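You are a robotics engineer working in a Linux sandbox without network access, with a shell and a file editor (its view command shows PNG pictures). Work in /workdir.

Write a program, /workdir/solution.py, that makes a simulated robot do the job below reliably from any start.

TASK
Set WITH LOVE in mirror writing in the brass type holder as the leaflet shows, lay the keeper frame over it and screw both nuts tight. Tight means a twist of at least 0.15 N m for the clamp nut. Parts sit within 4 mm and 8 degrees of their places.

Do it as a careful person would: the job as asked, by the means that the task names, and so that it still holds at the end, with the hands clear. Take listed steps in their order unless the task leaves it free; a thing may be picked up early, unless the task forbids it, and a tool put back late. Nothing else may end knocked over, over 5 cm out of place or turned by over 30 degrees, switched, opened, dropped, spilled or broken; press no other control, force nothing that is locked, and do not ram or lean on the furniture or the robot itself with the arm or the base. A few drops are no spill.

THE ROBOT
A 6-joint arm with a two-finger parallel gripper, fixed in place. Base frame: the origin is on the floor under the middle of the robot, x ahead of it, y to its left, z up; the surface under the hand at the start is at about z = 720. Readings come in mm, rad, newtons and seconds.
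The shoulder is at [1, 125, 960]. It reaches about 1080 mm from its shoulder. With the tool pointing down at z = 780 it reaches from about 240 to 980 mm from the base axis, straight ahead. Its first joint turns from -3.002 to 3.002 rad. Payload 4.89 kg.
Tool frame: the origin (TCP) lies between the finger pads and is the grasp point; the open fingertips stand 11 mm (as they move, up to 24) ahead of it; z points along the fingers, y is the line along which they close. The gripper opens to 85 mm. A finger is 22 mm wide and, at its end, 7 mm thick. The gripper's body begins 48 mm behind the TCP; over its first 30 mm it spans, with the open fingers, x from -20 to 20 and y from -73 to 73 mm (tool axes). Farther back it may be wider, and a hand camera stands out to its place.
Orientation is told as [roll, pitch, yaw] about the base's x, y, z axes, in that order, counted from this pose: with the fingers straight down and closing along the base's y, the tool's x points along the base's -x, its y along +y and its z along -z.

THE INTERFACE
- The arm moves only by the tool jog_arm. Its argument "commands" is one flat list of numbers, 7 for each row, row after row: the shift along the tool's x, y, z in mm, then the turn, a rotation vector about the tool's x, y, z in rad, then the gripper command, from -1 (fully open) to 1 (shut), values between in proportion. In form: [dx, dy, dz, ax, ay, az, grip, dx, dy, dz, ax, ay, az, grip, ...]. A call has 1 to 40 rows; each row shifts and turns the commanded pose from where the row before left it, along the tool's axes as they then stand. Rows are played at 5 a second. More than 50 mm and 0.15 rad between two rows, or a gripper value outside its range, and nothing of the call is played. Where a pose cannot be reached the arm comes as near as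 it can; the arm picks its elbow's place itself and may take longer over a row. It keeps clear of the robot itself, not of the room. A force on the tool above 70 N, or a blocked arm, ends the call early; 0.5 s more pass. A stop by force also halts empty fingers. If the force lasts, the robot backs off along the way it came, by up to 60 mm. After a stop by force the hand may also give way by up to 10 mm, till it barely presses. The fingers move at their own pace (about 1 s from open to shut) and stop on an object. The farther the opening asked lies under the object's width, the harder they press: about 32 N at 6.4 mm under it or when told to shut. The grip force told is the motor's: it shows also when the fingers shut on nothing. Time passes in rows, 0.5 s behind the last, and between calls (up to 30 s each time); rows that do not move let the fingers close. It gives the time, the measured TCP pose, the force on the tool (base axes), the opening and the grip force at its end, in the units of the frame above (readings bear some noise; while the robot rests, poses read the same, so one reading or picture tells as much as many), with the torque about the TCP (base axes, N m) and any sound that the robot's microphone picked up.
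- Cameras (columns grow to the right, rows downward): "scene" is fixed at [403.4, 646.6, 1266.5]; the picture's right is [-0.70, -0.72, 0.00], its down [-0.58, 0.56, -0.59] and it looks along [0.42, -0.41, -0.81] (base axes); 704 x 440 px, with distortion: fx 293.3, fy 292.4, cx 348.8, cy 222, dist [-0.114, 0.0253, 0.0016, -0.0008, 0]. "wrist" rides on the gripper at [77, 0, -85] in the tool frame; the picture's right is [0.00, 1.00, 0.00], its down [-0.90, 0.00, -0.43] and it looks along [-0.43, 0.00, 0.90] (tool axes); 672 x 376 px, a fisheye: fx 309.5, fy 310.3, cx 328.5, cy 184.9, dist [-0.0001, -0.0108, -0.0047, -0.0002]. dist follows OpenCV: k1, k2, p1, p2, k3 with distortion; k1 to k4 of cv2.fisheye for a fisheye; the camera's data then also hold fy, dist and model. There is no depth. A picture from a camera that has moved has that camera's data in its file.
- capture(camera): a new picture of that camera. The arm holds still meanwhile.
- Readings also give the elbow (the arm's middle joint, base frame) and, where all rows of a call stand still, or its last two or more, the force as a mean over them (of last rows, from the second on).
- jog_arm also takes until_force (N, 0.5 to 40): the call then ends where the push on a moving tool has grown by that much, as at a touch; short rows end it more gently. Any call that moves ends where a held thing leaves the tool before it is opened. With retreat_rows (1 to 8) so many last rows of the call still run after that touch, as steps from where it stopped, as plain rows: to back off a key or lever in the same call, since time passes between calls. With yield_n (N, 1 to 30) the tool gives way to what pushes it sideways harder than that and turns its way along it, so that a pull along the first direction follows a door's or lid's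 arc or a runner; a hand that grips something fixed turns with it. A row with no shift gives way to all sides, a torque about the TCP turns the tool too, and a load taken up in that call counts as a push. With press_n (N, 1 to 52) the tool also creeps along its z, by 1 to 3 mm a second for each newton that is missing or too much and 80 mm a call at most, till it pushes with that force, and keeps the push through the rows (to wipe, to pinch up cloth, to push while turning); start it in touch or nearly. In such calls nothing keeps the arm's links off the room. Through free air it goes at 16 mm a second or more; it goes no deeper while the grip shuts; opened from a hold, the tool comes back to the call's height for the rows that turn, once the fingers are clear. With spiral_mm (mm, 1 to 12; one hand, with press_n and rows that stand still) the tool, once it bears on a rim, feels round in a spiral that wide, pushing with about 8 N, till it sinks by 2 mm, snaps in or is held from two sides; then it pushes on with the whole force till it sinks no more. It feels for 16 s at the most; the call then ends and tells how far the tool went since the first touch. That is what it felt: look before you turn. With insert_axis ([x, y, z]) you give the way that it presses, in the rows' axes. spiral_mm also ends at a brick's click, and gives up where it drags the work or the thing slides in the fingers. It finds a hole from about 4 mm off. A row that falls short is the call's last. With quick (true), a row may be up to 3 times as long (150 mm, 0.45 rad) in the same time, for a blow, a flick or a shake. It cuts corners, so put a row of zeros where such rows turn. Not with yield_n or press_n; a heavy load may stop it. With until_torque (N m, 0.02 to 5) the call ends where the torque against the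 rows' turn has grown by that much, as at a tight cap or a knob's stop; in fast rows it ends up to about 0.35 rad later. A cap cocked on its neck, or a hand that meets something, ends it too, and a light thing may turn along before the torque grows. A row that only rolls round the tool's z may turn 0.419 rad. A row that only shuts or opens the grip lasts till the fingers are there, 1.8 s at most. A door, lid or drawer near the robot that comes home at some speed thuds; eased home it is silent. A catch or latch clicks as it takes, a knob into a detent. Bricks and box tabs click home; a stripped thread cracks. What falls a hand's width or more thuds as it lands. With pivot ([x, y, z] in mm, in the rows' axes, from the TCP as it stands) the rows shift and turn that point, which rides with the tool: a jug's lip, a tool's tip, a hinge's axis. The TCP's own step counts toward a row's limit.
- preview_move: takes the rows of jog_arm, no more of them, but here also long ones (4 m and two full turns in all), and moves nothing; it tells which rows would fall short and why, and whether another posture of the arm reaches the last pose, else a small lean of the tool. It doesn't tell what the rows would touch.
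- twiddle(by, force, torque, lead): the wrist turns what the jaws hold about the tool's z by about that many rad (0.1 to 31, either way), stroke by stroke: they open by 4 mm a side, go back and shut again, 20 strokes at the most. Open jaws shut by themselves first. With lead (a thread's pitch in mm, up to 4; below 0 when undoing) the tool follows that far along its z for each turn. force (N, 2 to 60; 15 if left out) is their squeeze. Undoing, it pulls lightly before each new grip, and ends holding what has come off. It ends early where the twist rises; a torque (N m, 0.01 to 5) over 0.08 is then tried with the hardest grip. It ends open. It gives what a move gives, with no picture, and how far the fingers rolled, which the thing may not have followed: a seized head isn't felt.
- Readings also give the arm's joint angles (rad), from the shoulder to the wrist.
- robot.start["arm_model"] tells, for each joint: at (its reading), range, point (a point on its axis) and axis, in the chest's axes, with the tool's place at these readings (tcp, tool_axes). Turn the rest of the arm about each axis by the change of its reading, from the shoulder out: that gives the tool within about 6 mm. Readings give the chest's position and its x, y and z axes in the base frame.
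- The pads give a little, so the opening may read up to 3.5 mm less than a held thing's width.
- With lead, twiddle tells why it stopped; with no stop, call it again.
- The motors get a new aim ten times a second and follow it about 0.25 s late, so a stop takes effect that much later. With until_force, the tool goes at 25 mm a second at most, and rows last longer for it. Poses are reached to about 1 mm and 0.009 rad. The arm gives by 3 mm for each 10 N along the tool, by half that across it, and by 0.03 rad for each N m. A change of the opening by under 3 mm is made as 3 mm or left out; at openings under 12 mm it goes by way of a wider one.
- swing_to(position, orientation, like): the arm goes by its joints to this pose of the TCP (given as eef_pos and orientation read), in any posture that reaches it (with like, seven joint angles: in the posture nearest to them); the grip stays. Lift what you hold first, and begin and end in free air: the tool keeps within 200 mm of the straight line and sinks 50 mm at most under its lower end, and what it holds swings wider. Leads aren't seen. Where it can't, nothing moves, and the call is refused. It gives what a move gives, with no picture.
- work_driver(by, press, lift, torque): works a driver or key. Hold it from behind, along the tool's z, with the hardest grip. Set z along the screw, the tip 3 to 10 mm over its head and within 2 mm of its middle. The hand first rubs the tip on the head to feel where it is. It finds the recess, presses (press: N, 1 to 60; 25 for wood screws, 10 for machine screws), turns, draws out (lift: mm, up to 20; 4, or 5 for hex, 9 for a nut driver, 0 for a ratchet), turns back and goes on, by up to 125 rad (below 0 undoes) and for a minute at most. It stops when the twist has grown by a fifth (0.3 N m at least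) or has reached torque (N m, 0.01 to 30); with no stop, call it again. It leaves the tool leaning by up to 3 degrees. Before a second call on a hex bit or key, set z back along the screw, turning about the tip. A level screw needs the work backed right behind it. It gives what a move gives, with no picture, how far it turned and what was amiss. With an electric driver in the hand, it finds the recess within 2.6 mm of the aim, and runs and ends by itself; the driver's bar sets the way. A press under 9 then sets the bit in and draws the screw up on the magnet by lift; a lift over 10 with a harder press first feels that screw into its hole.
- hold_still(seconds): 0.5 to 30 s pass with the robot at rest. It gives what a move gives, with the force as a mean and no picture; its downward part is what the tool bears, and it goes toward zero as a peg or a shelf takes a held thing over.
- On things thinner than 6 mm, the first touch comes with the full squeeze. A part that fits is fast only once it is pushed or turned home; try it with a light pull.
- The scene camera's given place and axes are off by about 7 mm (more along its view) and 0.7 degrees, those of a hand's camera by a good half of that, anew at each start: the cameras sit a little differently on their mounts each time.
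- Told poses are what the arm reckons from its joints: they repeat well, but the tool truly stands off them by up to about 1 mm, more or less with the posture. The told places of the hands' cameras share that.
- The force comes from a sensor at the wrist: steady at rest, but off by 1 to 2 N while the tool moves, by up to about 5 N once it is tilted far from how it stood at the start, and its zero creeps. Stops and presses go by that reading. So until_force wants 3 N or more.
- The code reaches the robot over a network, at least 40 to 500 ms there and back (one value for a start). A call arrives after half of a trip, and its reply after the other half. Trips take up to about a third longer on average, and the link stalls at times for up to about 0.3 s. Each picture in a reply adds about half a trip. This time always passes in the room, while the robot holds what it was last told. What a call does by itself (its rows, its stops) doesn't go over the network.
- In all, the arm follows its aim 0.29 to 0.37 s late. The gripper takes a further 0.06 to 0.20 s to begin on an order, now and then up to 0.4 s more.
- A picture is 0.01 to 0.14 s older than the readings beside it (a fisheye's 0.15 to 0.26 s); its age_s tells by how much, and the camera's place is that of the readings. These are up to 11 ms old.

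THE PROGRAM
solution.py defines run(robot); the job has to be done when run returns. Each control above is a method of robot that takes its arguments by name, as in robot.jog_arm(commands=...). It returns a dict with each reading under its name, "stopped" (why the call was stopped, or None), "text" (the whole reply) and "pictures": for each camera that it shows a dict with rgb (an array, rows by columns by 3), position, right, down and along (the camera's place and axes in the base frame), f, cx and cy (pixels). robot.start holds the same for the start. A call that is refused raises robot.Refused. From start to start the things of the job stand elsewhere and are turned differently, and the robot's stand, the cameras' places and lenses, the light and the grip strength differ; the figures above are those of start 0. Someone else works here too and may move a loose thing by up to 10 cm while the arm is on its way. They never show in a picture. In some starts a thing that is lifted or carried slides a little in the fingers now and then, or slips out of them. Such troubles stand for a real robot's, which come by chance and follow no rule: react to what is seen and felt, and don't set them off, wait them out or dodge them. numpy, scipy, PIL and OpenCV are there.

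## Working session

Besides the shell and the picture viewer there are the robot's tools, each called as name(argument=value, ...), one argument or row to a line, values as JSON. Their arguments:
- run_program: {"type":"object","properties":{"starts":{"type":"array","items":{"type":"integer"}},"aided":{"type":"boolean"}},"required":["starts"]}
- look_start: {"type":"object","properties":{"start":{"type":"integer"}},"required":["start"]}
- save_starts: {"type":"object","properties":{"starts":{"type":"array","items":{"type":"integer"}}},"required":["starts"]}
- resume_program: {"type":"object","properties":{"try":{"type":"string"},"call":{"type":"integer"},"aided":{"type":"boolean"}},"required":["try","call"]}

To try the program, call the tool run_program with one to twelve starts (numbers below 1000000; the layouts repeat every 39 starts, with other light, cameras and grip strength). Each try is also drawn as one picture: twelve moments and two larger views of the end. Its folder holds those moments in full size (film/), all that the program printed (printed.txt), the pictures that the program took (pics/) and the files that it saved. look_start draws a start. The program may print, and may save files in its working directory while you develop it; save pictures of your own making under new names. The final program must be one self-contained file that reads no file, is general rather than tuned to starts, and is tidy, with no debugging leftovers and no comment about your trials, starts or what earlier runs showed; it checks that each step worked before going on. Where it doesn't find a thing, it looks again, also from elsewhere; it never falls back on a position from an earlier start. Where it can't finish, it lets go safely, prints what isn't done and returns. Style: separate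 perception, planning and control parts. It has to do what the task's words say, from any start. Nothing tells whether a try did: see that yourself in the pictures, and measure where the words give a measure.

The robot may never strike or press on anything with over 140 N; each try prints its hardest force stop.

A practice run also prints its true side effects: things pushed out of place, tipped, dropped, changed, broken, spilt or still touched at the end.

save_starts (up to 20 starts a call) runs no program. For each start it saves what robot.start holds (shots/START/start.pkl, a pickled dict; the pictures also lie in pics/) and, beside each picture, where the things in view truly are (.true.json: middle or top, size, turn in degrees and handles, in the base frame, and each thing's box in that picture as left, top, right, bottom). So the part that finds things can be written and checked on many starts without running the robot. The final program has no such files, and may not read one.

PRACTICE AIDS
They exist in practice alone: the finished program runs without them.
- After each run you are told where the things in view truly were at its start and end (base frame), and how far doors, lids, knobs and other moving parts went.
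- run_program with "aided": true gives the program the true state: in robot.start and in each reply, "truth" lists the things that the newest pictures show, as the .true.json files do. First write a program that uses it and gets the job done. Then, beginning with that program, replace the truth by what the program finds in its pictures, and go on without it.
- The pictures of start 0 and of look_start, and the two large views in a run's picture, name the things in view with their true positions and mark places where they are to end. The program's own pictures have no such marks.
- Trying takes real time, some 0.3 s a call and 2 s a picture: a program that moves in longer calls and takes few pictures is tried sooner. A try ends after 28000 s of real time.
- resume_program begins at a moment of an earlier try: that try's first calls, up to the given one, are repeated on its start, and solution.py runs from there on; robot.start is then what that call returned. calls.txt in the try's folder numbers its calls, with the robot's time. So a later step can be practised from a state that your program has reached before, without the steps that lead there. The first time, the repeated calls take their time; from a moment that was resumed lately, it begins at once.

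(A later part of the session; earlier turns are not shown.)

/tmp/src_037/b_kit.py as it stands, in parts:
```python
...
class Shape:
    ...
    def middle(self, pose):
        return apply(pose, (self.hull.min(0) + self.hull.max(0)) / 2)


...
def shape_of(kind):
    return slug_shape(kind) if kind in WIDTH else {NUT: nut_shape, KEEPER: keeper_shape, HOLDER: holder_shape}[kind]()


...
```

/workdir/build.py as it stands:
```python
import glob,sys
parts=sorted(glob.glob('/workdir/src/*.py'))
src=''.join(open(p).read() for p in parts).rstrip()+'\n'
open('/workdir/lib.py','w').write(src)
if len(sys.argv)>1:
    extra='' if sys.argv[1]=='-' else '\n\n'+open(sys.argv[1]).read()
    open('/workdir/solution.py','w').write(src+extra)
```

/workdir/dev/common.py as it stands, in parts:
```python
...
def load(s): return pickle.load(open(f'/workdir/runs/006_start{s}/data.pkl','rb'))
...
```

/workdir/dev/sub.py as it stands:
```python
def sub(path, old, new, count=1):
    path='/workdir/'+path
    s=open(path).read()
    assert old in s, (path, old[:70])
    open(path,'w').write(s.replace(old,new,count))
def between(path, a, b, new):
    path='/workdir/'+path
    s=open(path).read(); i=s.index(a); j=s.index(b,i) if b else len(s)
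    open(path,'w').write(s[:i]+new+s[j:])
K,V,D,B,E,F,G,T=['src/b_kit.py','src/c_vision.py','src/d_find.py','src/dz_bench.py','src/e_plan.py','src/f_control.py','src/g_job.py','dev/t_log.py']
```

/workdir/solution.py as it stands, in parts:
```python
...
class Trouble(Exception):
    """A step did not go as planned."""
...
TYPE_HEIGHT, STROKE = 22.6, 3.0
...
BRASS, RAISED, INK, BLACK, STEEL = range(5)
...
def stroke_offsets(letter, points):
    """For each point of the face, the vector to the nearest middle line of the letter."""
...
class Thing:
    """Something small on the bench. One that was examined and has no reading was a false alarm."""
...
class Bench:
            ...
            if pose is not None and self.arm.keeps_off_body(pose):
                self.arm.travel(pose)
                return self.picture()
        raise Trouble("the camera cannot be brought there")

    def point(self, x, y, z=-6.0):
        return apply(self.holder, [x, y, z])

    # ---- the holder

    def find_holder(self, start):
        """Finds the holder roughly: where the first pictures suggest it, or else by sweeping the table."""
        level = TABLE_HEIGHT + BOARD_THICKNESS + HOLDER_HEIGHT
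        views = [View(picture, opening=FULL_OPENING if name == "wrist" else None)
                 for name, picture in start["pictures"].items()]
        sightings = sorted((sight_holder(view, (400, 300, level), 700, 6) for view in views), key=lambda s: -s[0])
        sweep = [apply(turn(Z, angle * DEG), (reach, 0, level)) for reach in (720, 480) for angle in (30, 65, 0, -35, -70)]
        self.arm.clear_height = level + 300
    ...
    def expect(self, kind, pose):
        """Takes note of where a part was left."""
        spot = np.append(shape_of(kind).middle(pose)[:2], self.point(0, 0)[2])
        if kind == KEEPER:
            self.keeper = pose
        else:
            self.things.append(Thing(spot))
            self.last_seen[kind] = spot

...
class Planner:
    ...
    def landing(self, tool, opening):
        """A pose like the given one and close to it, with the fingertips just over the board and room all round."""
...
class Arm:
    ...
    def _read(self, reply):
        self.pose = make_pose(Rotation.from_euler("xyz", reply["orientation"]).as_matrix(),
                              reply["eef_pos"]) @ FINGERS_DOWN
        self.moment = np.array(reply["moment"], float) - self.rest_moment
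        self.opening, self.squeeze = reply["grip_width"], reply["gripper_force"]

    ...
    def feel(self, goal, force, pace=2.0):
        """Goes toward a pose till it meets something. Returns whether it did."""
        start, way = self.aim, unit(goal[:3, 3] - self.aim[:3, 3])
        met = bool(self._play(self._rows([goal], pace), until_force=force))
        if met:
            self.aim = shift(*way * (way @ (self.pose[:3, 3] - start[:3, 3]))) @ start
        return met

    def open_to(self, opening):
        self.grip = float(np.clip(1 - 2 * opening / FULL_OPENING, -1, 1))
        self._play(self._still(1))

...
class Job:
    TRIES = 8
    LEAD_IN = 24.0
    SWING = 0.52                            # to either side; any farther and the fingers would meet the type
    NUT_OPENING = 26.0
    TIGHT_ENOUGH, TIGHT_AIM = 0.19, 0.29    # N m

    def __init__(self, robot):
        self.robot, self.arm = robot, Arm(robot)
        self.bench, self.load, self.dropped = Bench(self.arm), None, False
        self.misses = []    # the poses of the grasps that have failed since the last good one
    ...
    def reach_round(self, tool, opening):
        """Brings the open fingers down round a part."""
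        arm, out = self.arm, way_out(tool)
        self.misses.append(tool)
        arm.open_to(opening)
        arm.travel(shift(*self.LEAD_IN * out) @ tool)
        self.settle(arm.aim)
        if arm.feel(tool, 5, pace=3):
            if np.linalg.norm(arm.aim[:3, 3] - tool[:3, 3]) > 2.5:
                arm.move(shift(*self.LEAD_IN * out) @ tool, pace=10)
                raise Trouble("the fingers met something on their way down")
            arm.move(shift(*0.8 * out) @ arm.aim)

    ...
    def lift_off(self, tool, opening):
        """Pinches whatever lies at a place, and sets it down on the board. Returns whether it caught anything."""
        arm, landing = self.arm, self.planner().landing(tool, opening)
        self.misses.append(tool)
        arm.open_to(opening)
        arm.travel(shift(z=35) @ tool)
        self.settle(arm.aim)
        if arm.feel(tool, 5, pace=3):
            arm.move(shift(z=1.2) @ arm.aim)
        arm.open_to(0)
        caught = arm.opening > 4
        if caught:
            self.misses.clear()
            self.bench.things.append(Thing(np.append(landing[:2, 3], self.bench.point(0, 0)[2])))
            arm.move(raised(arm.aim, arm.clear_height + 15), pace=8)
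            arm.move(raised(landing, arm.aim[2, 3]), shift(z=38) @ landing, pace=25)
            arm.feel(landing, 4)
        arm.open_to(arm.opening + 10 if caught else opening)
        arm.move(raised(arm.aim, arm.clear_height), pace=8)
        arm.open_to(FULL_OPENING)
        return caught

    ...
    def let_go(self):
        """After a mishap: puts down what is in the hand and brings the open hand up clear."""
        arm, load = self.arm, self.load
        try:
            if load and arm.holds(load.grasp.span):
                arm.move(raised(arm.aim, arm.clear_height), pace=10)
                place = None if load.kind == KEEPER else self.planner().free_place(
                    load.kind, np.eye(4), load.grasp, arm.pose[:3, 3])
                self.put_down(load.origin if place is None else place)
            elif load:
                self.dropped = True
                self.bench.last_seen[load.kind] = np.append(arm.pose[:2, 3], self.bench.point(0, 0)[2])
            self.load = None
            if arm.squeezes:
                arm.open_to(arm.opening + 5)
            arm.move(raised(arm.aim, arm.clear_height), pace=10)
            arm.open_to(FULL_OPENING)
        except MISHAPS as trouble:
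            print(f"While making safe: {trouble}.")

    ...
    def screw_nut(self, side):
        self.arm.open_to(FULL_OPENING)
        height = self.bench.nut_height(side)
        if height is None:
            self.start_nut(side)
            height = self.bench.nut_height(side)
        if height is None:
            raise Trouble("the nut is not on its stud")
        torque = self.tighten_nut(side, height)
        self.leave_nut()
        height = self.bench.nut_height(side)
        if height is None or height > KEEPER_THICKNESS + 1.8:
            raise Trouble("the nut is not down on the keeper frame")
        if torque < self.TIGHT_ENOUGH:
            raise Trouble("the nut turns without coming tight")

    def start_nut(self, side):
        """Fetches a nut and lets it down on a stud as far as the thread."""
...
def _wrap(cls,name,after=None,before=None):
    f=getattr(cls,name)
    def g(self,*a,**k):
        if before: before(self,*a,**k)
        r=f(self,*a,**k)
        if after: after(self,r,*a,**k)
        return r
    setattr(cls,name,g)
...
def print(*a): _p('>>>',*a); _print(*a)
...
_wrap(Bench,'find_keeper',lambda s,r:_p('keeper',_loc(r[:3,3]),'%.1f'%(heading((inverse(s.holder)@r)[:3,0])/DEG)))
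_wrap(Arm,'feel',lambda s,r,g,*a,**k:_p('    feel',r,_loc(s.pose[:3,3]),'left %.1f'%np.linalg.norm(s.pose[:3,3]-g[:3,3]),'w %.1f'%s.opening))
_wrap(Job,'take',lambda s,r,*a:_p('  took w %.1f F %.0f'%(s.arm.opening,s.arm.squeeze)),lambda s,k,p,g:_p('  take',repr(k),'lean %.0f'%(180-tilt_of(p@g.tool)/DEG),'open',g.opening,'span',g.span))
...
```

```bash
cd /workdir; for s in 63 65 70; do echo == $s; sed -n '8,$p' runs/038_start$s/full.txt | cut -c1-150; done
```

```text
== 63
[52 124s]   examine [ 312.6 -120.9] 'I' at [ 312.6 -120.9  -18.9] yaw -30 T90 q0.46 s0.46 l0.21
[61 153s]   examine [ 313.3 -120.7] 'I' at [ 313.3 -120.7  -18.7] yaw 175 T90 q0.50 s0.62 l0.31
[64 170s]     feel True [ 316.9 -114.9    9.1] left 3.5 w 0.0
[66 174s]     feel False [ 342.  -129.     9.2] left 2.2 w 0.0
[67 177s]   pushed [ 316.3 -115.5    9.7] [ 342.3 -130.6    9.7]
[76 204s]   examine [ 339.  -135.7] 'I' at [ 339.  -135.7  -19.1] yaw -179 T90 q0.47 s0.61 l0.41
[84 229s]   examine [ 339.  -135.6] 'I' at [ 339.  -135.6  -18.8] yaw 158 T90 q0.48 s0.63 l0.34
[84 229s]   lift_off open 35 [ 339.  -135.6    2. ] -174
[89 246s]     feel False [ 338.8 -135.6    2.6] left 0.6 w 34.4
[93 258s]     feel False [ 239.9 -110.4   13.1] left 0.9 w 22.7
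[105 286s]   examine [ 241.  -110.1] 'I' at [ 241.  -110.1   -8.7] yaw 150 T90 q0.69 s0.63 l0.32
[113 312s]   examine [ 241.  -110.1] 'I' at [ 241.  -110.1   -8.9] yaw -17 T90 q0.69 s0.60 l0.32
[113 312s]   take 'I' lean 54 open 32.0 span 20.0
[118 327s]     feel False [ 256.9 -108.2   11.3] left 0.5 w 31.7
[120 330s]   took w 20.0 F 28
[120 330s]   put [ 220. -120.  -13.] T0
[122 343s]     feel True [ 240.4 -119.8   15.2] left 5.0 w 20.0
[129 360s]   examine [ 220.2 -119.7] 'I' at [ 220.2 -119.7   -1.9] yaw 0 T0 q0.69 s0.80 l0.52
[133 370s]   examine [ 220.3 -119.9] 'I' at [ 220.3 -119.9   -1.8] yaw -180 T0 q0.65 s0.81 l0.54
[133 370s]   take 'I' lean 0 open 32 span 20.0
[140 387s]     feel False [ 227.9 -119.3   18.5] left 0.9 w 32.3
[142 391s]   took w 20.0 F 28
[143 392s]   put [ 220. -120.  -13.] T0
[145 404s]     feel True [ 213.2 -119.4   18.6] left 4.1 w 20.0
[154 422s]   examine [ 221.2 -119.2] 'I' at [ 221.2 -119.2   -2.1] yaw -0 T0 q0.67 s0.82 l0.52
[158 432s]   examine [-11.8 -47.9] 'L' at [-11.8 -47.9  -1.8] yaw -102 T0 q0.63 s0.80 l0.15
[161 442s]     feel True [-10.9 -47.2  32.9] left 3.7 w 0.0
[163 447s]     feel False [-11.3 -75.8  33.2] left 2.8 w 0.0
[164 449s]   pushed [-11.8 -47.9  33.4] [-11.9 -77.9  33.4]
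[169 461s]   examine [-12.2 -76.9] 'L' at [-12.2 -76.9  -1.9] yaw -102 T0 q0.65 s0.82 l0.16
[173 471s]   examine [-12.  -76.8] 'L' at [-12.  -76.8  -1.9] yaw -102 T0 q0.63 s0.81 l0.17
[173 471s]   lift_off open 24 [-12.  -76.8  12.3] 78
[180 489s]     feel False [-12.2 -77.2  12.8] left 0.7 w 23.7
[184 501s]     feel False [ 139.8 -110.3   12.9] left 0.7 w 12.0
[192 516s]   examine [ 139.5 -110.3] 'L' at [ 139.5 -110.3   -1.8] yaw -103 T0 q0.66 s0.81 l0.18
[196 526s]   examine [ 139.4 -110.2] 'L' at [ 139.4 -110.2   -2.1] yaw -102 T0 q0.65 s0.85 l0.16
[196 526s]   take 'L' lean 0 open 32 span 20.0
[201 538s]     feel False [ 140.2 -104.2   18.4] left 0.8 w 32.3
[203 542s]   took w 20.0 F 28
[204 543s]   put [ 140. -100.  -13.] T0
[206 552s]     feel True [133.6 -99.5  18. ] left 3.2 w 20.0
[215 571s]   examine [140.  -99.4] 'L' at [140.  -99.4  -1.9] yaw 0 T0 q0.70 s0.78 l0.17
[219 581s]   examine [ 92.1 -69. ] ' ' at [ 92.1 -69.   -5.1] yaw 20 T0 q0.65 s0.67 l0.70
[222 592s]     feel True [ 91.4 -68.7  26.3] left 3.5 w 0.0
[224 596s]     feel False [ 63.7 -61.   26.1] left 1.4 w 0.0
[225 598s]   pushed [ 92.1 -69.   26.8] [ 63.1 -61.2  26.8]
[230 608s]   examine [ 64.4 -61.2] ' ' at [ 64.4 -61.2  -4.8] yaw -160 T0 q0.64 s0.68 l0.70
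[234 618s]   examine [ 64.5 -61.2] ' ' at [ 64.5 -61.2  -5.1] yaw -160 T0 q0.66 s0.68 l0.70
[234 618s]   lift_off open 19 [ 64.5 -61.2  12.3] 20
[239 634s]     feel False [ 64.7 -61.2  12. ] left 0.3 w 18.9
[243 646s]     feel False [  0.8 -90.   12.6] left 0.8 w 6.7
[251 662s]   examine [  0.8 -89.7] ' ' at [  0.8 -89.7  -4.7] yaw -160 T0 q0.64 s0.67 l0.67
[255 672s]   examine [  0.9 -89.7] ' ' at [  0.9 -89.7  -4.8] yaw -160 T0 q0.64 s0.72 l0.74
[255 672s]   take ' ' lean 0 open 32 span 20.0
[259 685s]     feel False [  8.3 -87.3  19.4] left 0.7 w 32.3
[261 688s]   took w 20.0 F 28
[262 690s]   put [  0. -80. -13.] T0
[264 700s]     feel True [ -7.5 -80.5  19.3] left 4.1 w 20.0
[271 711s] >>> Done.
[271 711s] cpu 71
== 65
[56 119s]   examine [-320.   -24.3] 'E' at [-320.   -24.3  -16.6] yaw -12 T90 q0.55 s0.56 l0.00
[68 147s]   examine [ -15.1 -169.3] 'T' at [ -15.1 -169.3  -17. ] yaw -119 T90 q0.54 s0.61 l0.00
[81 177s]   examine [ -15.3 -169.2] 'E' at [ -15.3 -169.2  -17. ] yaw -78 T90 q0.54 s0.59 l0.01
[86 196s]     feel True [ -15.9 -169.4   13. ] left 3.7 w 0.0
[88 200s]     feel False [ -14.8 -198.3   13.1] left 1.9 w 0.0
[89 203s]   pushed [ -15.3 -169.2   13.4] [ -15.3 -199.2   13.4]
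[102 230s]   examine [ -14.7 -197.5] 'E' at [ -14.7 -197.5  -17.1] yaw -96 T90 q0.50 s0.58 l0.02
[114 257s]   examine [ -14.7 -198.1] 'T' at [ -14.7 -198.1  -17. ] yaw 18 T90 q0.51 s0.56 l0.02
[119 276s]     feel True [ -14.8 -197.4   13.2] left 3.4 w 0.0
[121 280s]     feel False [ -14.7 -227.    13.4] left 2.0 w 0.0
[122 283s]   pushed [ -14.7 -198.1   13.9] [ -14.7 -228.1   13.9]
[135 309s]   examine [ -14.6 -228. ] 'T' at [ -14.6 -228.   -16.9] yaw -86 T90 q0.52 s0.61 l0.01
[147 336s]   examine [ -14.7 -228.1] 'T' at [ -14.7 -228.1  -16.9] yaw -76 T90 q0.51 s0.58 l0.01
[148 336s]   lift_off open 35 [ -14.7 -228.1    1.4] -82
[153 355s]     feel False [ -15.4 -227.6    1.1] left 1.0 w 34.5
[157 367s]     feel False [  -0.2 -108.8   12.1] left 1.3 w 22.9
[173 399s]   examine [   0.6 -110. ] 'T' at [   0.6 -110.    -6.9] yaw 124 T90 q0.63 s0.55 l0.00
[185 426s]   examine [   0.5 -110.1] 'T' at [   0.5 -110.1   -7. ] yaw -52 T90 q0.63 s0.52 l0.01
[187 426s]   take 'T' lean 54 open 32.0 span 20.0
[193 444s]     feel False [   2.7 -128.4   10.8] left 0.3 w 32.5
[195 447s]   took w 20.0 F 23
[195 447s]   put [   0. -100.  -13.] T0
[196 453s] STOP stopped in row 25: the held thing left the tool; the commanded pose is now the measured one
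[196 453s] >>> Could not yet work: a move was cut short (stopped in row 25: the held thing left the tool; the commanded pose is now the measured one).
[208 480s]   examine [-320.7  -24.3] 'T' at [-320.7  -24.3  -16.5] yaw 11 T90 q0.57 s0.53 l0.05
[208 480s]   take 'T' lean 54 open 32.0 span 20.0
[212 499s]     feel False [-338.1  -22.2    0.2] left 1.2 w 32.5
[214 502s]   took w 20.0 F 24
[214 502s]   put [-260.  -20.  -13.] T0
[217 518s]     feel True [-268.5   -5.5   15.3] left 3.5 w 20.0
[224 534s]   examine [-259.4  -20.5] 'T' at [-259.4  -20.5   -2.3] yaw -60 T0 q0.70 s0.80 l0.23
[230 541s]   survey K(-200,-75)0.63 | W(158,-40)0.60 | V(240,-39)0.57 | N(-150,-10)0.62 | L(-254,-73)0.63 |  (190,-121)0.59 | I(-72,-134)0.56 | O(-319
[242 564s]   examine [  -1.2 -106.3] 'E' at [  -1.2 -106.3   -7.1] yaw -11 T90 q0.61 s0.61 l0.04
[254 590s]   examine [  -1.3 -106.4] 'E' at [  -1.3 -106.4   -7.4] yaw 1 T90 q0.60 s0.53 l0.06
[255 590s]   lift_off open 35 [  -1.3 -106.4   11.4] 11
[260 605s]     feel False [  -1.3 -107.    12.1] left 0.9 w 34.8
[262 609s] STOP stopped in row 9: the held thing left the tool; the commanded pose is now the measured one
[262 609s] >>> Could not yet work: a move was cut short (stopped in row 9: the held thing left the tool; the commanded pose is now the measured one).
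[268 618s] >>> Not done: work
[268 618s] cpu 87
== 70
[52 107s]   examine [-318.3  -61.3] 'O' at [-318.3  -61.3  -13.9] yaw -171 T90 q0.43 s0.59 l0.42
[64 133s]   examine [ -96.8 -179.2] 'W' at [ -96.8 -179.2  -12.4] yaw 103 T90 q0.50 s0.60 l0.02
[77 158s]   examine [ -96.7 -179.2] 'W' at [ -96.7 -179.2  -12.3] yaw 113 T90 q0.47 s0.56 l0.03
[82 176s]     feel True [ -96.5 -178.9   22.9] left 3.8 w 0.0
[84 180s]     feel False [ -96.9 -207.7   23. ] left 2.2 w 0.0
[85 182s]   pushed [ -96.7 -179.2   23.2] [ -96.7 -209.2   23.2]
[98 207s]   examine [ -97.1 -209.3] 'W' at [ -97.1 -209.3  -12.2] yaw 107 T90 q0.47 s0.57 l0.03
[110 232s]   examine [ -97.1 -209.3] 'W' at [ -97.1 -209.3  -12.3] yaw 100 T90 q0.47 s0.56 l0.02
[111 232s]   lift_off open 35 [ -97.1 -209.3    1.5] 98
[115 245s]     feel False [ -97.4 -208.4    2.2] left 1.2 w 35.2
[119 256s]     feel False [  20.4 -109.9   12. ] left 0.5 w 22.8
[131 282s]   examine [  20.5 -110.7] 'W' at [  20.5 -110.7   -2.1] yaw 90 T90 q0.58 s0.55 l0.04
[139 306s]   examine [  20.7 -110.5] 'W' at [  20.7 -110.5   -2. ] yaw 87 T90 q0.56 s0.51 l0.02
[140 306s]   take 'W' lean 54 open 32.0 span 20.0
[144 319s]     feel False [  23.3 -131.4   12.8] left 0.1 w 31.6
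[146 322s]   took w 20.0 F 34
[146 322s]   put [  20. -100.  -13.] T0
[148 332s]     feel True [  4.2 -99.3  19.2] left 4.1 w 20.0
[155 344s]   examine [ 18.9 -99.6] 'W' at [ 18.9 -99.6  -1.9] yaw -0 T0 q0.68 s0.69 l0.45
[159 354s]   examine [ 19.1 -99.8] 'W' at [ 19.1 -99.8  -1.9] yaw -0 T0 q0.66 s0.66 l0.42
[159 354s]   take 'W' lean 0 open 32 span 20.0
[165 365s]     feel False [ 19.4 -99.6  18.3] left 0.5 w 31.6
[167 368s]   took w 20.0 F 35
[168 369s]   put [  20. -100.  -13.] T0
[170 375s]     feel True [ 20.7 -99.6  18.6] left 4.1 w 20.0
[179 392s]   examine [ 20.3 -99.8] 'W' at [ 20.3 -99.8  -2.3] yaw 0 T0 q0.66 s0.66 l0.41
[187 413s]   examine [-318.4  -61.3] 'O' at [-318.4  -61.3  -14.5] yaw 173 T90 q0.45 s0.55 l0.43
[190 428s]     feel True [-318.2  -60.5   18.1] left 3.8 w 0.0
[192 431s]     feel False [-347.9  -60.6   18. ] left 1.7 w 0.0
[193 434s]   pushed [-318.4  -61.3   18.4] [-348.4  -61.4   18.4]
[202 455s]   examine [-347.2  -61.4] 'O' at [-347.2  -61.4  -14.5] yaw -162 T90 q0.43 s0.59 l0.45
[210 478s]   examine [-347.2  -61.4] 'O' at [-347.2  -61.4  -14.4] yaw 173 T90 q0.42 s0.57 l0.42
[210 478s]   lift_off open 35 [-347.2  -61.4    1.9] -176
[214 492s]     feel False [-347.4  -60.2    1.4] left 1.3 w 34.4
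[218 507s]     feel False [ 161.1 -108.2   12.8] left 2.1 w 22.8
[230 532s]   examine [ 160.  -109.3] 'O' at [ 160.  -109.3   -4.4] yaw -37 T90 q0.61 s0.55 l0.33
[238 555s]   examine [ 160.1 -109.4] 'O' at [ 160.1 -109.4   -4.5] yaw 169 T90 q0.61 s0.56 l0.35
[238 555s]   take 'O' lean 36 open 32.0 span 20.0
[243 569s]     feel False [ 143.3 -109.8   19.6] left 0.5 w 32.0
[245 572s]   took w 20.0 F 34
[245 572s]   put [ 180. -100.  -13.] T0
[247 580s]     feel True [ 204.  -100.    15.4] left 4.4 w 20.0
[254 593s]   examine [ 179.4 -100.2] 'O' at [ 179.4 -100.2   -2. ] yaw 180 T0 q0.65 s0.69 l0.35
[258 602s]   examine [ 179.2 -100.2] 'O' at [ 179.2 -100.2   -2. ] yaw -180 T0 q0.66 s0.67 l0.36
[258 602s]   take 'O' lean 0 open 32 span 20.0
[264 616s]     feel False [ 181.6 -100.3   18. ] left 0.4 w 32.4
[266 619s]   took w 20.0 F 35
[267 620s]   put [ 180. -100.  -13.] T0
[269 631s]     feel True [ 177.4 -100.2   18.2] left 3.9 w 20.0
[278 647s]   examine [ 179.  -100.5] 'O' at [ 179.  -100.5   -1.6] yaw 180 T0 q0.67 s0.66 l0.37
[282 656s]   examine [-249.7  -10.5] 'L' at [-249.7  -10.5   -1.6] yaw 0 T0 q0.62 s0.65 l0.25
[285 666s]     feel False [-249.8   -9.5   29.5] left 1.0 w 0.0
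[286 668s]   pushed [-249.7  -10.5   33.6] [-278.7   -2.8   33.6]
[295 688s]   examine [-270.    -5.1] none
[299 699s]   examine [-185.6   35.9] 'L' at [-185.6   35.9   -1.7] yaw -2 T0 q0.63 s0.71 l0.28
[303 708s]   examine [-185.6   35.9] 'L' at [-185.6   35.9   -1.7] yaw -1 T0 q0.64 s0.69 l0.22
[303 708s]   lift_off open 24 [-185.6   35.9   12.4] 179
[307 718s]     feel False [-185.6   36.1   12.3] left 0.2 w 23.6
[311 728s]     feel False [-240.1  -29.2   12.5] left 0.9 w 12.0
[319 741s]   examine [-240.2  -29.1] 'L' at [-240.2  -29.1   -1.7] yaw -2 T0 q0.65 s0.67 l0.25
[323 750s]   examine [-240.3  -29.2] 'L' at [-240.3  -29.2   -1.7] yaw -2 T0 q0.63 s0.67 l0.20
[323 750s]   take 'L' lean 0 open 32 span 20.0
[330 762s]     feel False [-246.   -28.4   18.5] left 0.7 w 32.0
[332 765s]   took w 20.0 F 35
[333 767s]   put [-240.  -20.  -13.] T0
[335 773s]     feel True [-245.7  -19.6   18.6] left 4.1 w 20.0
[342 782s] >>> Done.
[342 782s] cpu 102
```

```bash
cd /workdir/dev && python3 - <<'EOF'
from sub import *
sub(G,'''            elif load:
                self.dropped = True
                self.bench.last_seen[load.kind] = np.append(arm.pose[:2, 3], self.bench.point(0, 0)[2])
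            self.load = None
            if arm.squeezes:
                arm.open_to(arm.opening + 5)
''','''            elif load:
                self.bench.last_seen[load.kind] = self.bench.spot_under(arm.pose[:3, 3])
            self.load = None
            if arm.squeezes:
                self.dropped = True
                arm.open_to(arm.opening + 5)
''')
sub(G,'Thing(np.append(landing[:2, 3], self.bench.point(0, 0)[2]))','Thing(self.bench.spot_under(landing[:3, 3]))')
sub(B,'''        spot = np.append(shape_of(kind).middle(pose)[:2], self.point(0, 0)[2])''','''        spot = self.spot_under(shape_of(kind).middle(pose))''')
sub(B,'''    # ---- the holder
''','''    def spot_under(self, point):
        return np.append(point[:2], self.point(0, 0)[2])

    # ---- the holder
''')
EOF
cd .. && python3 build.py - && awk 'length>120{print FILENAME":"FNR": "length": "$0}' src/*.py; python3 - <<'EOF'
import ast,re,collections
src=open('/workdir/solution.py').read(); t=ast.parse(src)
defs=set()
for n in ast.walk(t):
    if isinstance(n,(ast.FunctionDef,ast.ClassDef)): defs.add(n.name)
    if isinstance(n,ast.Name) and isinstance(n.ctx,ast.Store): defs.add(n.id)
    if isinstance(n,ast.Attribute) and isinstance(n.ctx,ast.Store): defs.add(n.attr)
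    if isinstance(n,ast.alias): defs.add(n.asname or n.name)
used={n.id for n in ast.walk(t) if isinstance(n,ast.Name) and isinstance(n.ctx,ast.Load)}|{n.attr for n in ast.walk(t) if isinstance(n,ast.Attribute) and isinstance(n.ctx,ast.Load)}
print('unused',sorted(defs-used))
import builtins
args={a.arg for n in ast.walk(t) if isinstance(n,ast.arguments) for a in n.args+n.kwonlyargs+[x for x in (n.vararg,n.kwarg) if x]}|{n.name for n in ast.walk(t) if isinstance(n,ast.ExceptHandler)}
print('undefined',sorted({n.id for n in ast.walk(t) if isinstance(n,ast.Name)}-defs-args-set(dir(builtins))))
for f in ast.walk(t):
    if isinstance(f,ast.FunctionDef):
        st={n.id for n in ast.walk(f) if isinstance(n,ast.Name) and isinstance(n.ctx,ast.Store)}|{a.arg for a in f.args.args}
        ld={n.id for n in ast.walk(f) if isinstance(n,ast.Name) and isinstance(n.ctx,ast.Load)}
        if st-ld-{'_','self'}: print(f.name,st-ld)
EOF
sed -n 170,242p src/b_kit.py
```

```text
src/d_find.py:122: 122:     marked = cv2.morphologyEx(cv2.morphologyEx(marked, cv2.MORPH_CLOSE, np.ones((3, 3))), cv2.MORPH_OPEN, np.ones((4, 4)))
src/dz_bench.py:69: 123:         sweep = [apply(turn(Z, angle * DEG), (reach, 0, level)) for reach in (720, 480) for angle in (30, 65, 0, -35, -70)]
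src/e_plan.py:100: 122:                 for lean in (0, 8, -8, 16, -16) for height in (1.5, 3.5) for offset in (0, 5, -5) for opening in (34, 28)]
unused ['TRIES', '_', '__init__', '__post_init__', 'squeeze']
undefined []
    """A slug's frame lies in the middle of its sole, with x across its width and z to its face."""
    half, top = WIDTH[kind] / 2, body_height(kind)
    foot = centred_box(half, FOOT_HALF, 0, FOOT_HEIGHT)
    body = centred_box(half, BODY_HALF, FOOT_HEIGHT - 0.2, top - CHAMFER)
    crown = centred_box(half - 0.6, BODY_HALF - CHAMFER, top - CHAMFER - 0.2, top)
    shape = Shape([foot, body, crown])
    flank = [(FOOT_HALF, 0), (FOOT_HALF, FOOT_HEIGHT), (BODY_HALF, FOOT_HEIGHT), (BODY_HALF, top - CHAMFER)]
    profile = [(-y, z) for y, z in flank[::-1]] + flank
    for x in (-half, half):
        shape.add_line([(x, y, z) for y, z in profile])
    for y, z in profile:
        shape.add_line([(-half, y, z), (half, y, z)])
    shape.add_rectangle(crown.high, top, 2.0)
    shape.add_walls(foot, BRASS)
    shape.add_walls(body, BRASS)
    shape.add_face(foot.low, 2 * FOOT_HALF * Y, 2 * half * X, BRASS)
    for y in (-FOOT_HALF, BODY_HALF):
        shape.add_face(np.array([-half, y, FOOT_HEIGHT]), 2 * half * X, (FOOT_HALF - BODY_HALF) * Y, BRASS)
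    face = shape.add_face(crown.high * [-1, -1, 1], 2 * crown.high[0] * X, 2 * crown.high[1] * Y, BRASS, 1.25)
    if kind != SPACER:
        raised = np.linalg.norm(stroke_offsets(kind, face[:, :2]), axis=1) < STROKE / 2
        face[raised, 2], face[:, 7] = TYPE_HEIGHT, np.where(raised, RAISED, INK)
        shape.edges = np.vstack([shape.edges, letter_outline(kind)])
        shape.hull = np.vstack([shape.hull, face[raised, :3]])
    return shape


def letter_outline(letter, spacing=1.5):
    """Edge rows round the raised letter."""
    grid = np.mgrid[-12:12:0.1, -9:9:0.1].transpose(1, 2, 0)
    near = np.linalg.norm(stroke_offsets(letter, grid.reshape(-1, 2)), axis=1) < STROKE / 2
    loops, _ = cv2.findContours(near.reshape(grid.shape[:2]).astype(np.uint8), cv2.RETR_LIST,
                                cv2.CHAIN_APPROX_NONE)
    points = np.vstack([grid[loop[:, 0, 1], loop[:, 0, 0]][::round(spacing / 0.115)] for loop in loops])
    offsets = stroke_offsets(letter, points)
    inward = unit(offsets)
    points = points + offsets - inward * STROKE / 2
    return np.array([[*p, TYPE_HEIGHT, n[1], -n[0], 0, spacing] for p, n in zip(points, inward)])


@lru_cache(None)
def holder_shape():
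    studs = [centred_box(STUD_RADIUS, STUD_RADIUS, 0, STUD_HEIGHT).placed(shift(s * STUD_X)) for s in (-1, 1)]
    shape = Shape(frame_boxes(HOLDER_HALF, POCKET_HALF, -HOLDER_HEIGHT, 0) + studs)
    shape.add_rectangle(HOLDER_HALF, 0, 4.0)
    shape.add_rectangle(POCKET_HALF, 0, 3.0)
    for y in (-HOLDER_HALF[1], HOLDER_HALF[1]):
        shape.add_line([(-80, y, -HOLDER_HEIGHT), (80, y, -HOLDER_HEIGHT)], 8.0)
    shape.add_face(np.array([-HOLDER_HALF[0], -HOLDER_HALF[1], 0]),
                   2 * HOLDER_HALF[0] * X, 2 * HOLDER_HALF[1] * Y, BRASS, 6.0)
    return shape


@lru_cache(None)
def keeper_shape(glare=0.0):
    """The keeper's frame lies in the middle of its lower face. Glare makes its bright top look wider."""
    top, (length, width) = KEEPER_THICKNESS, np.add(KEEPER_HALF, glare)
    shape = Shape(frame_boxes(KEEPER_HALF, WINDOW_HALF, 0, top))
    for s in (-1, 1):
        shape.add_line([(x * (length - 4), s * width, top) for x in (-1, 1)], 4.0)
        shape.add_line([(s * length, y * (width - 4), top) for y in (-1, 1)], 3.0)
        shape.add_circle(s * STUD_X, top, HOLE_RADIUS - glare, 12)
    shape.add_rectangle(np.subtract(WINDOW_HALF, glare), top, 3.0)
    for box in shape.solids:
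        dx, dy, dz = np.diag(box.high - box.low)
        shape.add_face(box.low + dz, dx, dy, STEEL, 6.0)
    return shape


@lru_cache(None)
def nut_shape():
    """A nut's frame lies in the middle of its hub's end, with z to its knurled head."""
    side = NUT_RADIUS * np.cos(np.pi / 4)
```

```bash
cd /workdir/dev && python3 - <<'EOF'
from sub import *
sub(G,'    TRIES = 8\n','')
sub(F,'''        self.opening, self.squeeze = reply["grip_width"], reply["gripper_force"]''','''        self.opening = reply["grip_width"]''')
sub(T,"_wrap(Arm,'feel'","_wrap(Arm,'_read',lambda s,r,reply:setattr(s,'squeeze',reply['gripper_force']))\n_wrap(Arm,'feel'")
sub(K,'''        raised = np.linalg.norm(stroke_offsets(kind, face[:, :2]), axis=1) < STROKE / 2
        face[raised, 2], face[:, 7] = TYPE_HEIGHT, np.where(raised, RAISED, INK)''','''        relief = np.linalg.norm(stroke_offsets(kind, face[:, :2]), axis=1) < STROKE / 2
        face[relief, 2], face[:, 7] = TYPE_HEIGHT, np.where(relief, RAISED, INK)''')
sub(K,'face[raised, :3]','face[relief, :3]')
sub(D,'''    marked = cv2.morphologyEx(cv2.morphologyEx(marked, cv2.MORPH_CLOSE, np.ones((3, 3))), cv2.MORPH_OPEN, np.ones((4, 4)))
    count, labels = cv2.connectedComponents(marked)''','''    marked = cv2.morphologyEx(marked, cv2.MORPH_CLOSE, np.ones((3, 3)))
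    count, labels = cv2.connectedComponents(cv2.morphologyEx(marked, cv2.MORPH_OPEN, np.ones((4, 4))))''')
sub(B,'''(reach, 0, level)) for reach in (720, 480) for angle''','''(reach, 0, level))
                 for reach in (720, 480) for angle''')
sub(E,'''for height in (1.5, 3.5) for offset in (0, 5, -5) for opening in (34, 28)]''','''for height in (1.5, 3.5)
                for offset in (0, 5, -5) for opening in (34, 28)]''')
sub(G,'''            raise Trouble("the nut turns without coming tight")
''','''            raise Trouble("the nut turns without coming tight")
        print(f"A nut is down on the keeper frame and holds {torque:.2f} N m.")
''')
sub(G,'''        if arm.feel(tool, 5, pace=3):
            if np.linalg.norm''','''        if arm.feel(tool, 5, pace=3):
            if np.linalg.norm''')
EOF
cd .. && python3 build.py - && awk 'length>120' solution.py; python3 -c "import solution" && rm -rf __pycache__ && md5sum solution.py && cp -r src /tmp/src_039 && grep -n "#" solution.py | grep -v "# ====\|# ----" | cut -c1-170
```

```text
008131e2969d8aa60217cbc587f1522a  solution.py
22:MISHAPS = (Trouble, ArithmeticError, LookupError, ValueError, cv2.error)    # a useless picture may upset a fit
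26:# Geometry
190:# The kit and the hand
192:# The holder's frame lies in the middle of its top face, with x along the line of type and
193:# y toward the leaflet. The line begins at +x, and the letters' heads point to +y.
211:THREAD_PITCH, PLAIN_TIP = 1.0, 6.0      # a nut drops over the stud's plain tip before its thread takes
231:CLEAR_HEIGHT = 68.0     # of the tool over the holder, at which it carries a part across the bench
295:        self.edges = np.zeros((0, 7))     # point, direction, length that it stands for
296:        self.skin = np.zeros((0, 8))      # point, normal, area that it stands for, material
459:# Perception: pictures and the fitting of shapes to them
561:LEVEL = (5, 5, 0.4, 0.004, 0.004, 0.2)       # how far a fit may shift and turn a part that stands level
700:# Perception: finding the holder and the loose parts
709:    quality: float      # the score as a share of what a perfect picture would give
710:    support: float      # the share of the edges that were found
711:    lead: float = 1.0   # by what share the score beats that of any other letter or posture
973:# Perception: looking round the bench and keeping track of what is on it
996:        self.spares = {}        # for each letter that the line does not need, the pose in which it was first seen
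997:        self.line = []          # the slugs that are set, as kind and pose in the holder's frame
998:        self.nuts = {}          # for each side of the holder whose stud bears a nut, that nut's pose
999:        self.records = {}       # for each stage of the work, the first pictures of the holder
1259:# Planning: what the arm reaches, and how parts are taken and turned
1326:    tool: np.ndarray            # the tool's pose in the part's frame
1327:    span: float                 # the part's width between the pads
1328:    opening: float              # how far the fingers open to come and go
1329:    squared: np.ndarray = None  # the tool's pose in that frame once the pads have squared the part
1574:# Control: the arm, its grip and its sense of touch
1699:# The job
1713:    SWING = 0.52                            # to either side; any farther and the fingers would meet the type
1715:    TIGHT_ENOUGH, TIGHT_AIM = 0.19, 0.29    # N m
1720:        self.misses = []    # the poses of the grasps that have failed since the last good one
1799:        amiss = apply(inverse(arm.pose), tool[:3, 3]) * (X + Z)      # along y the closing pads centre the part
```

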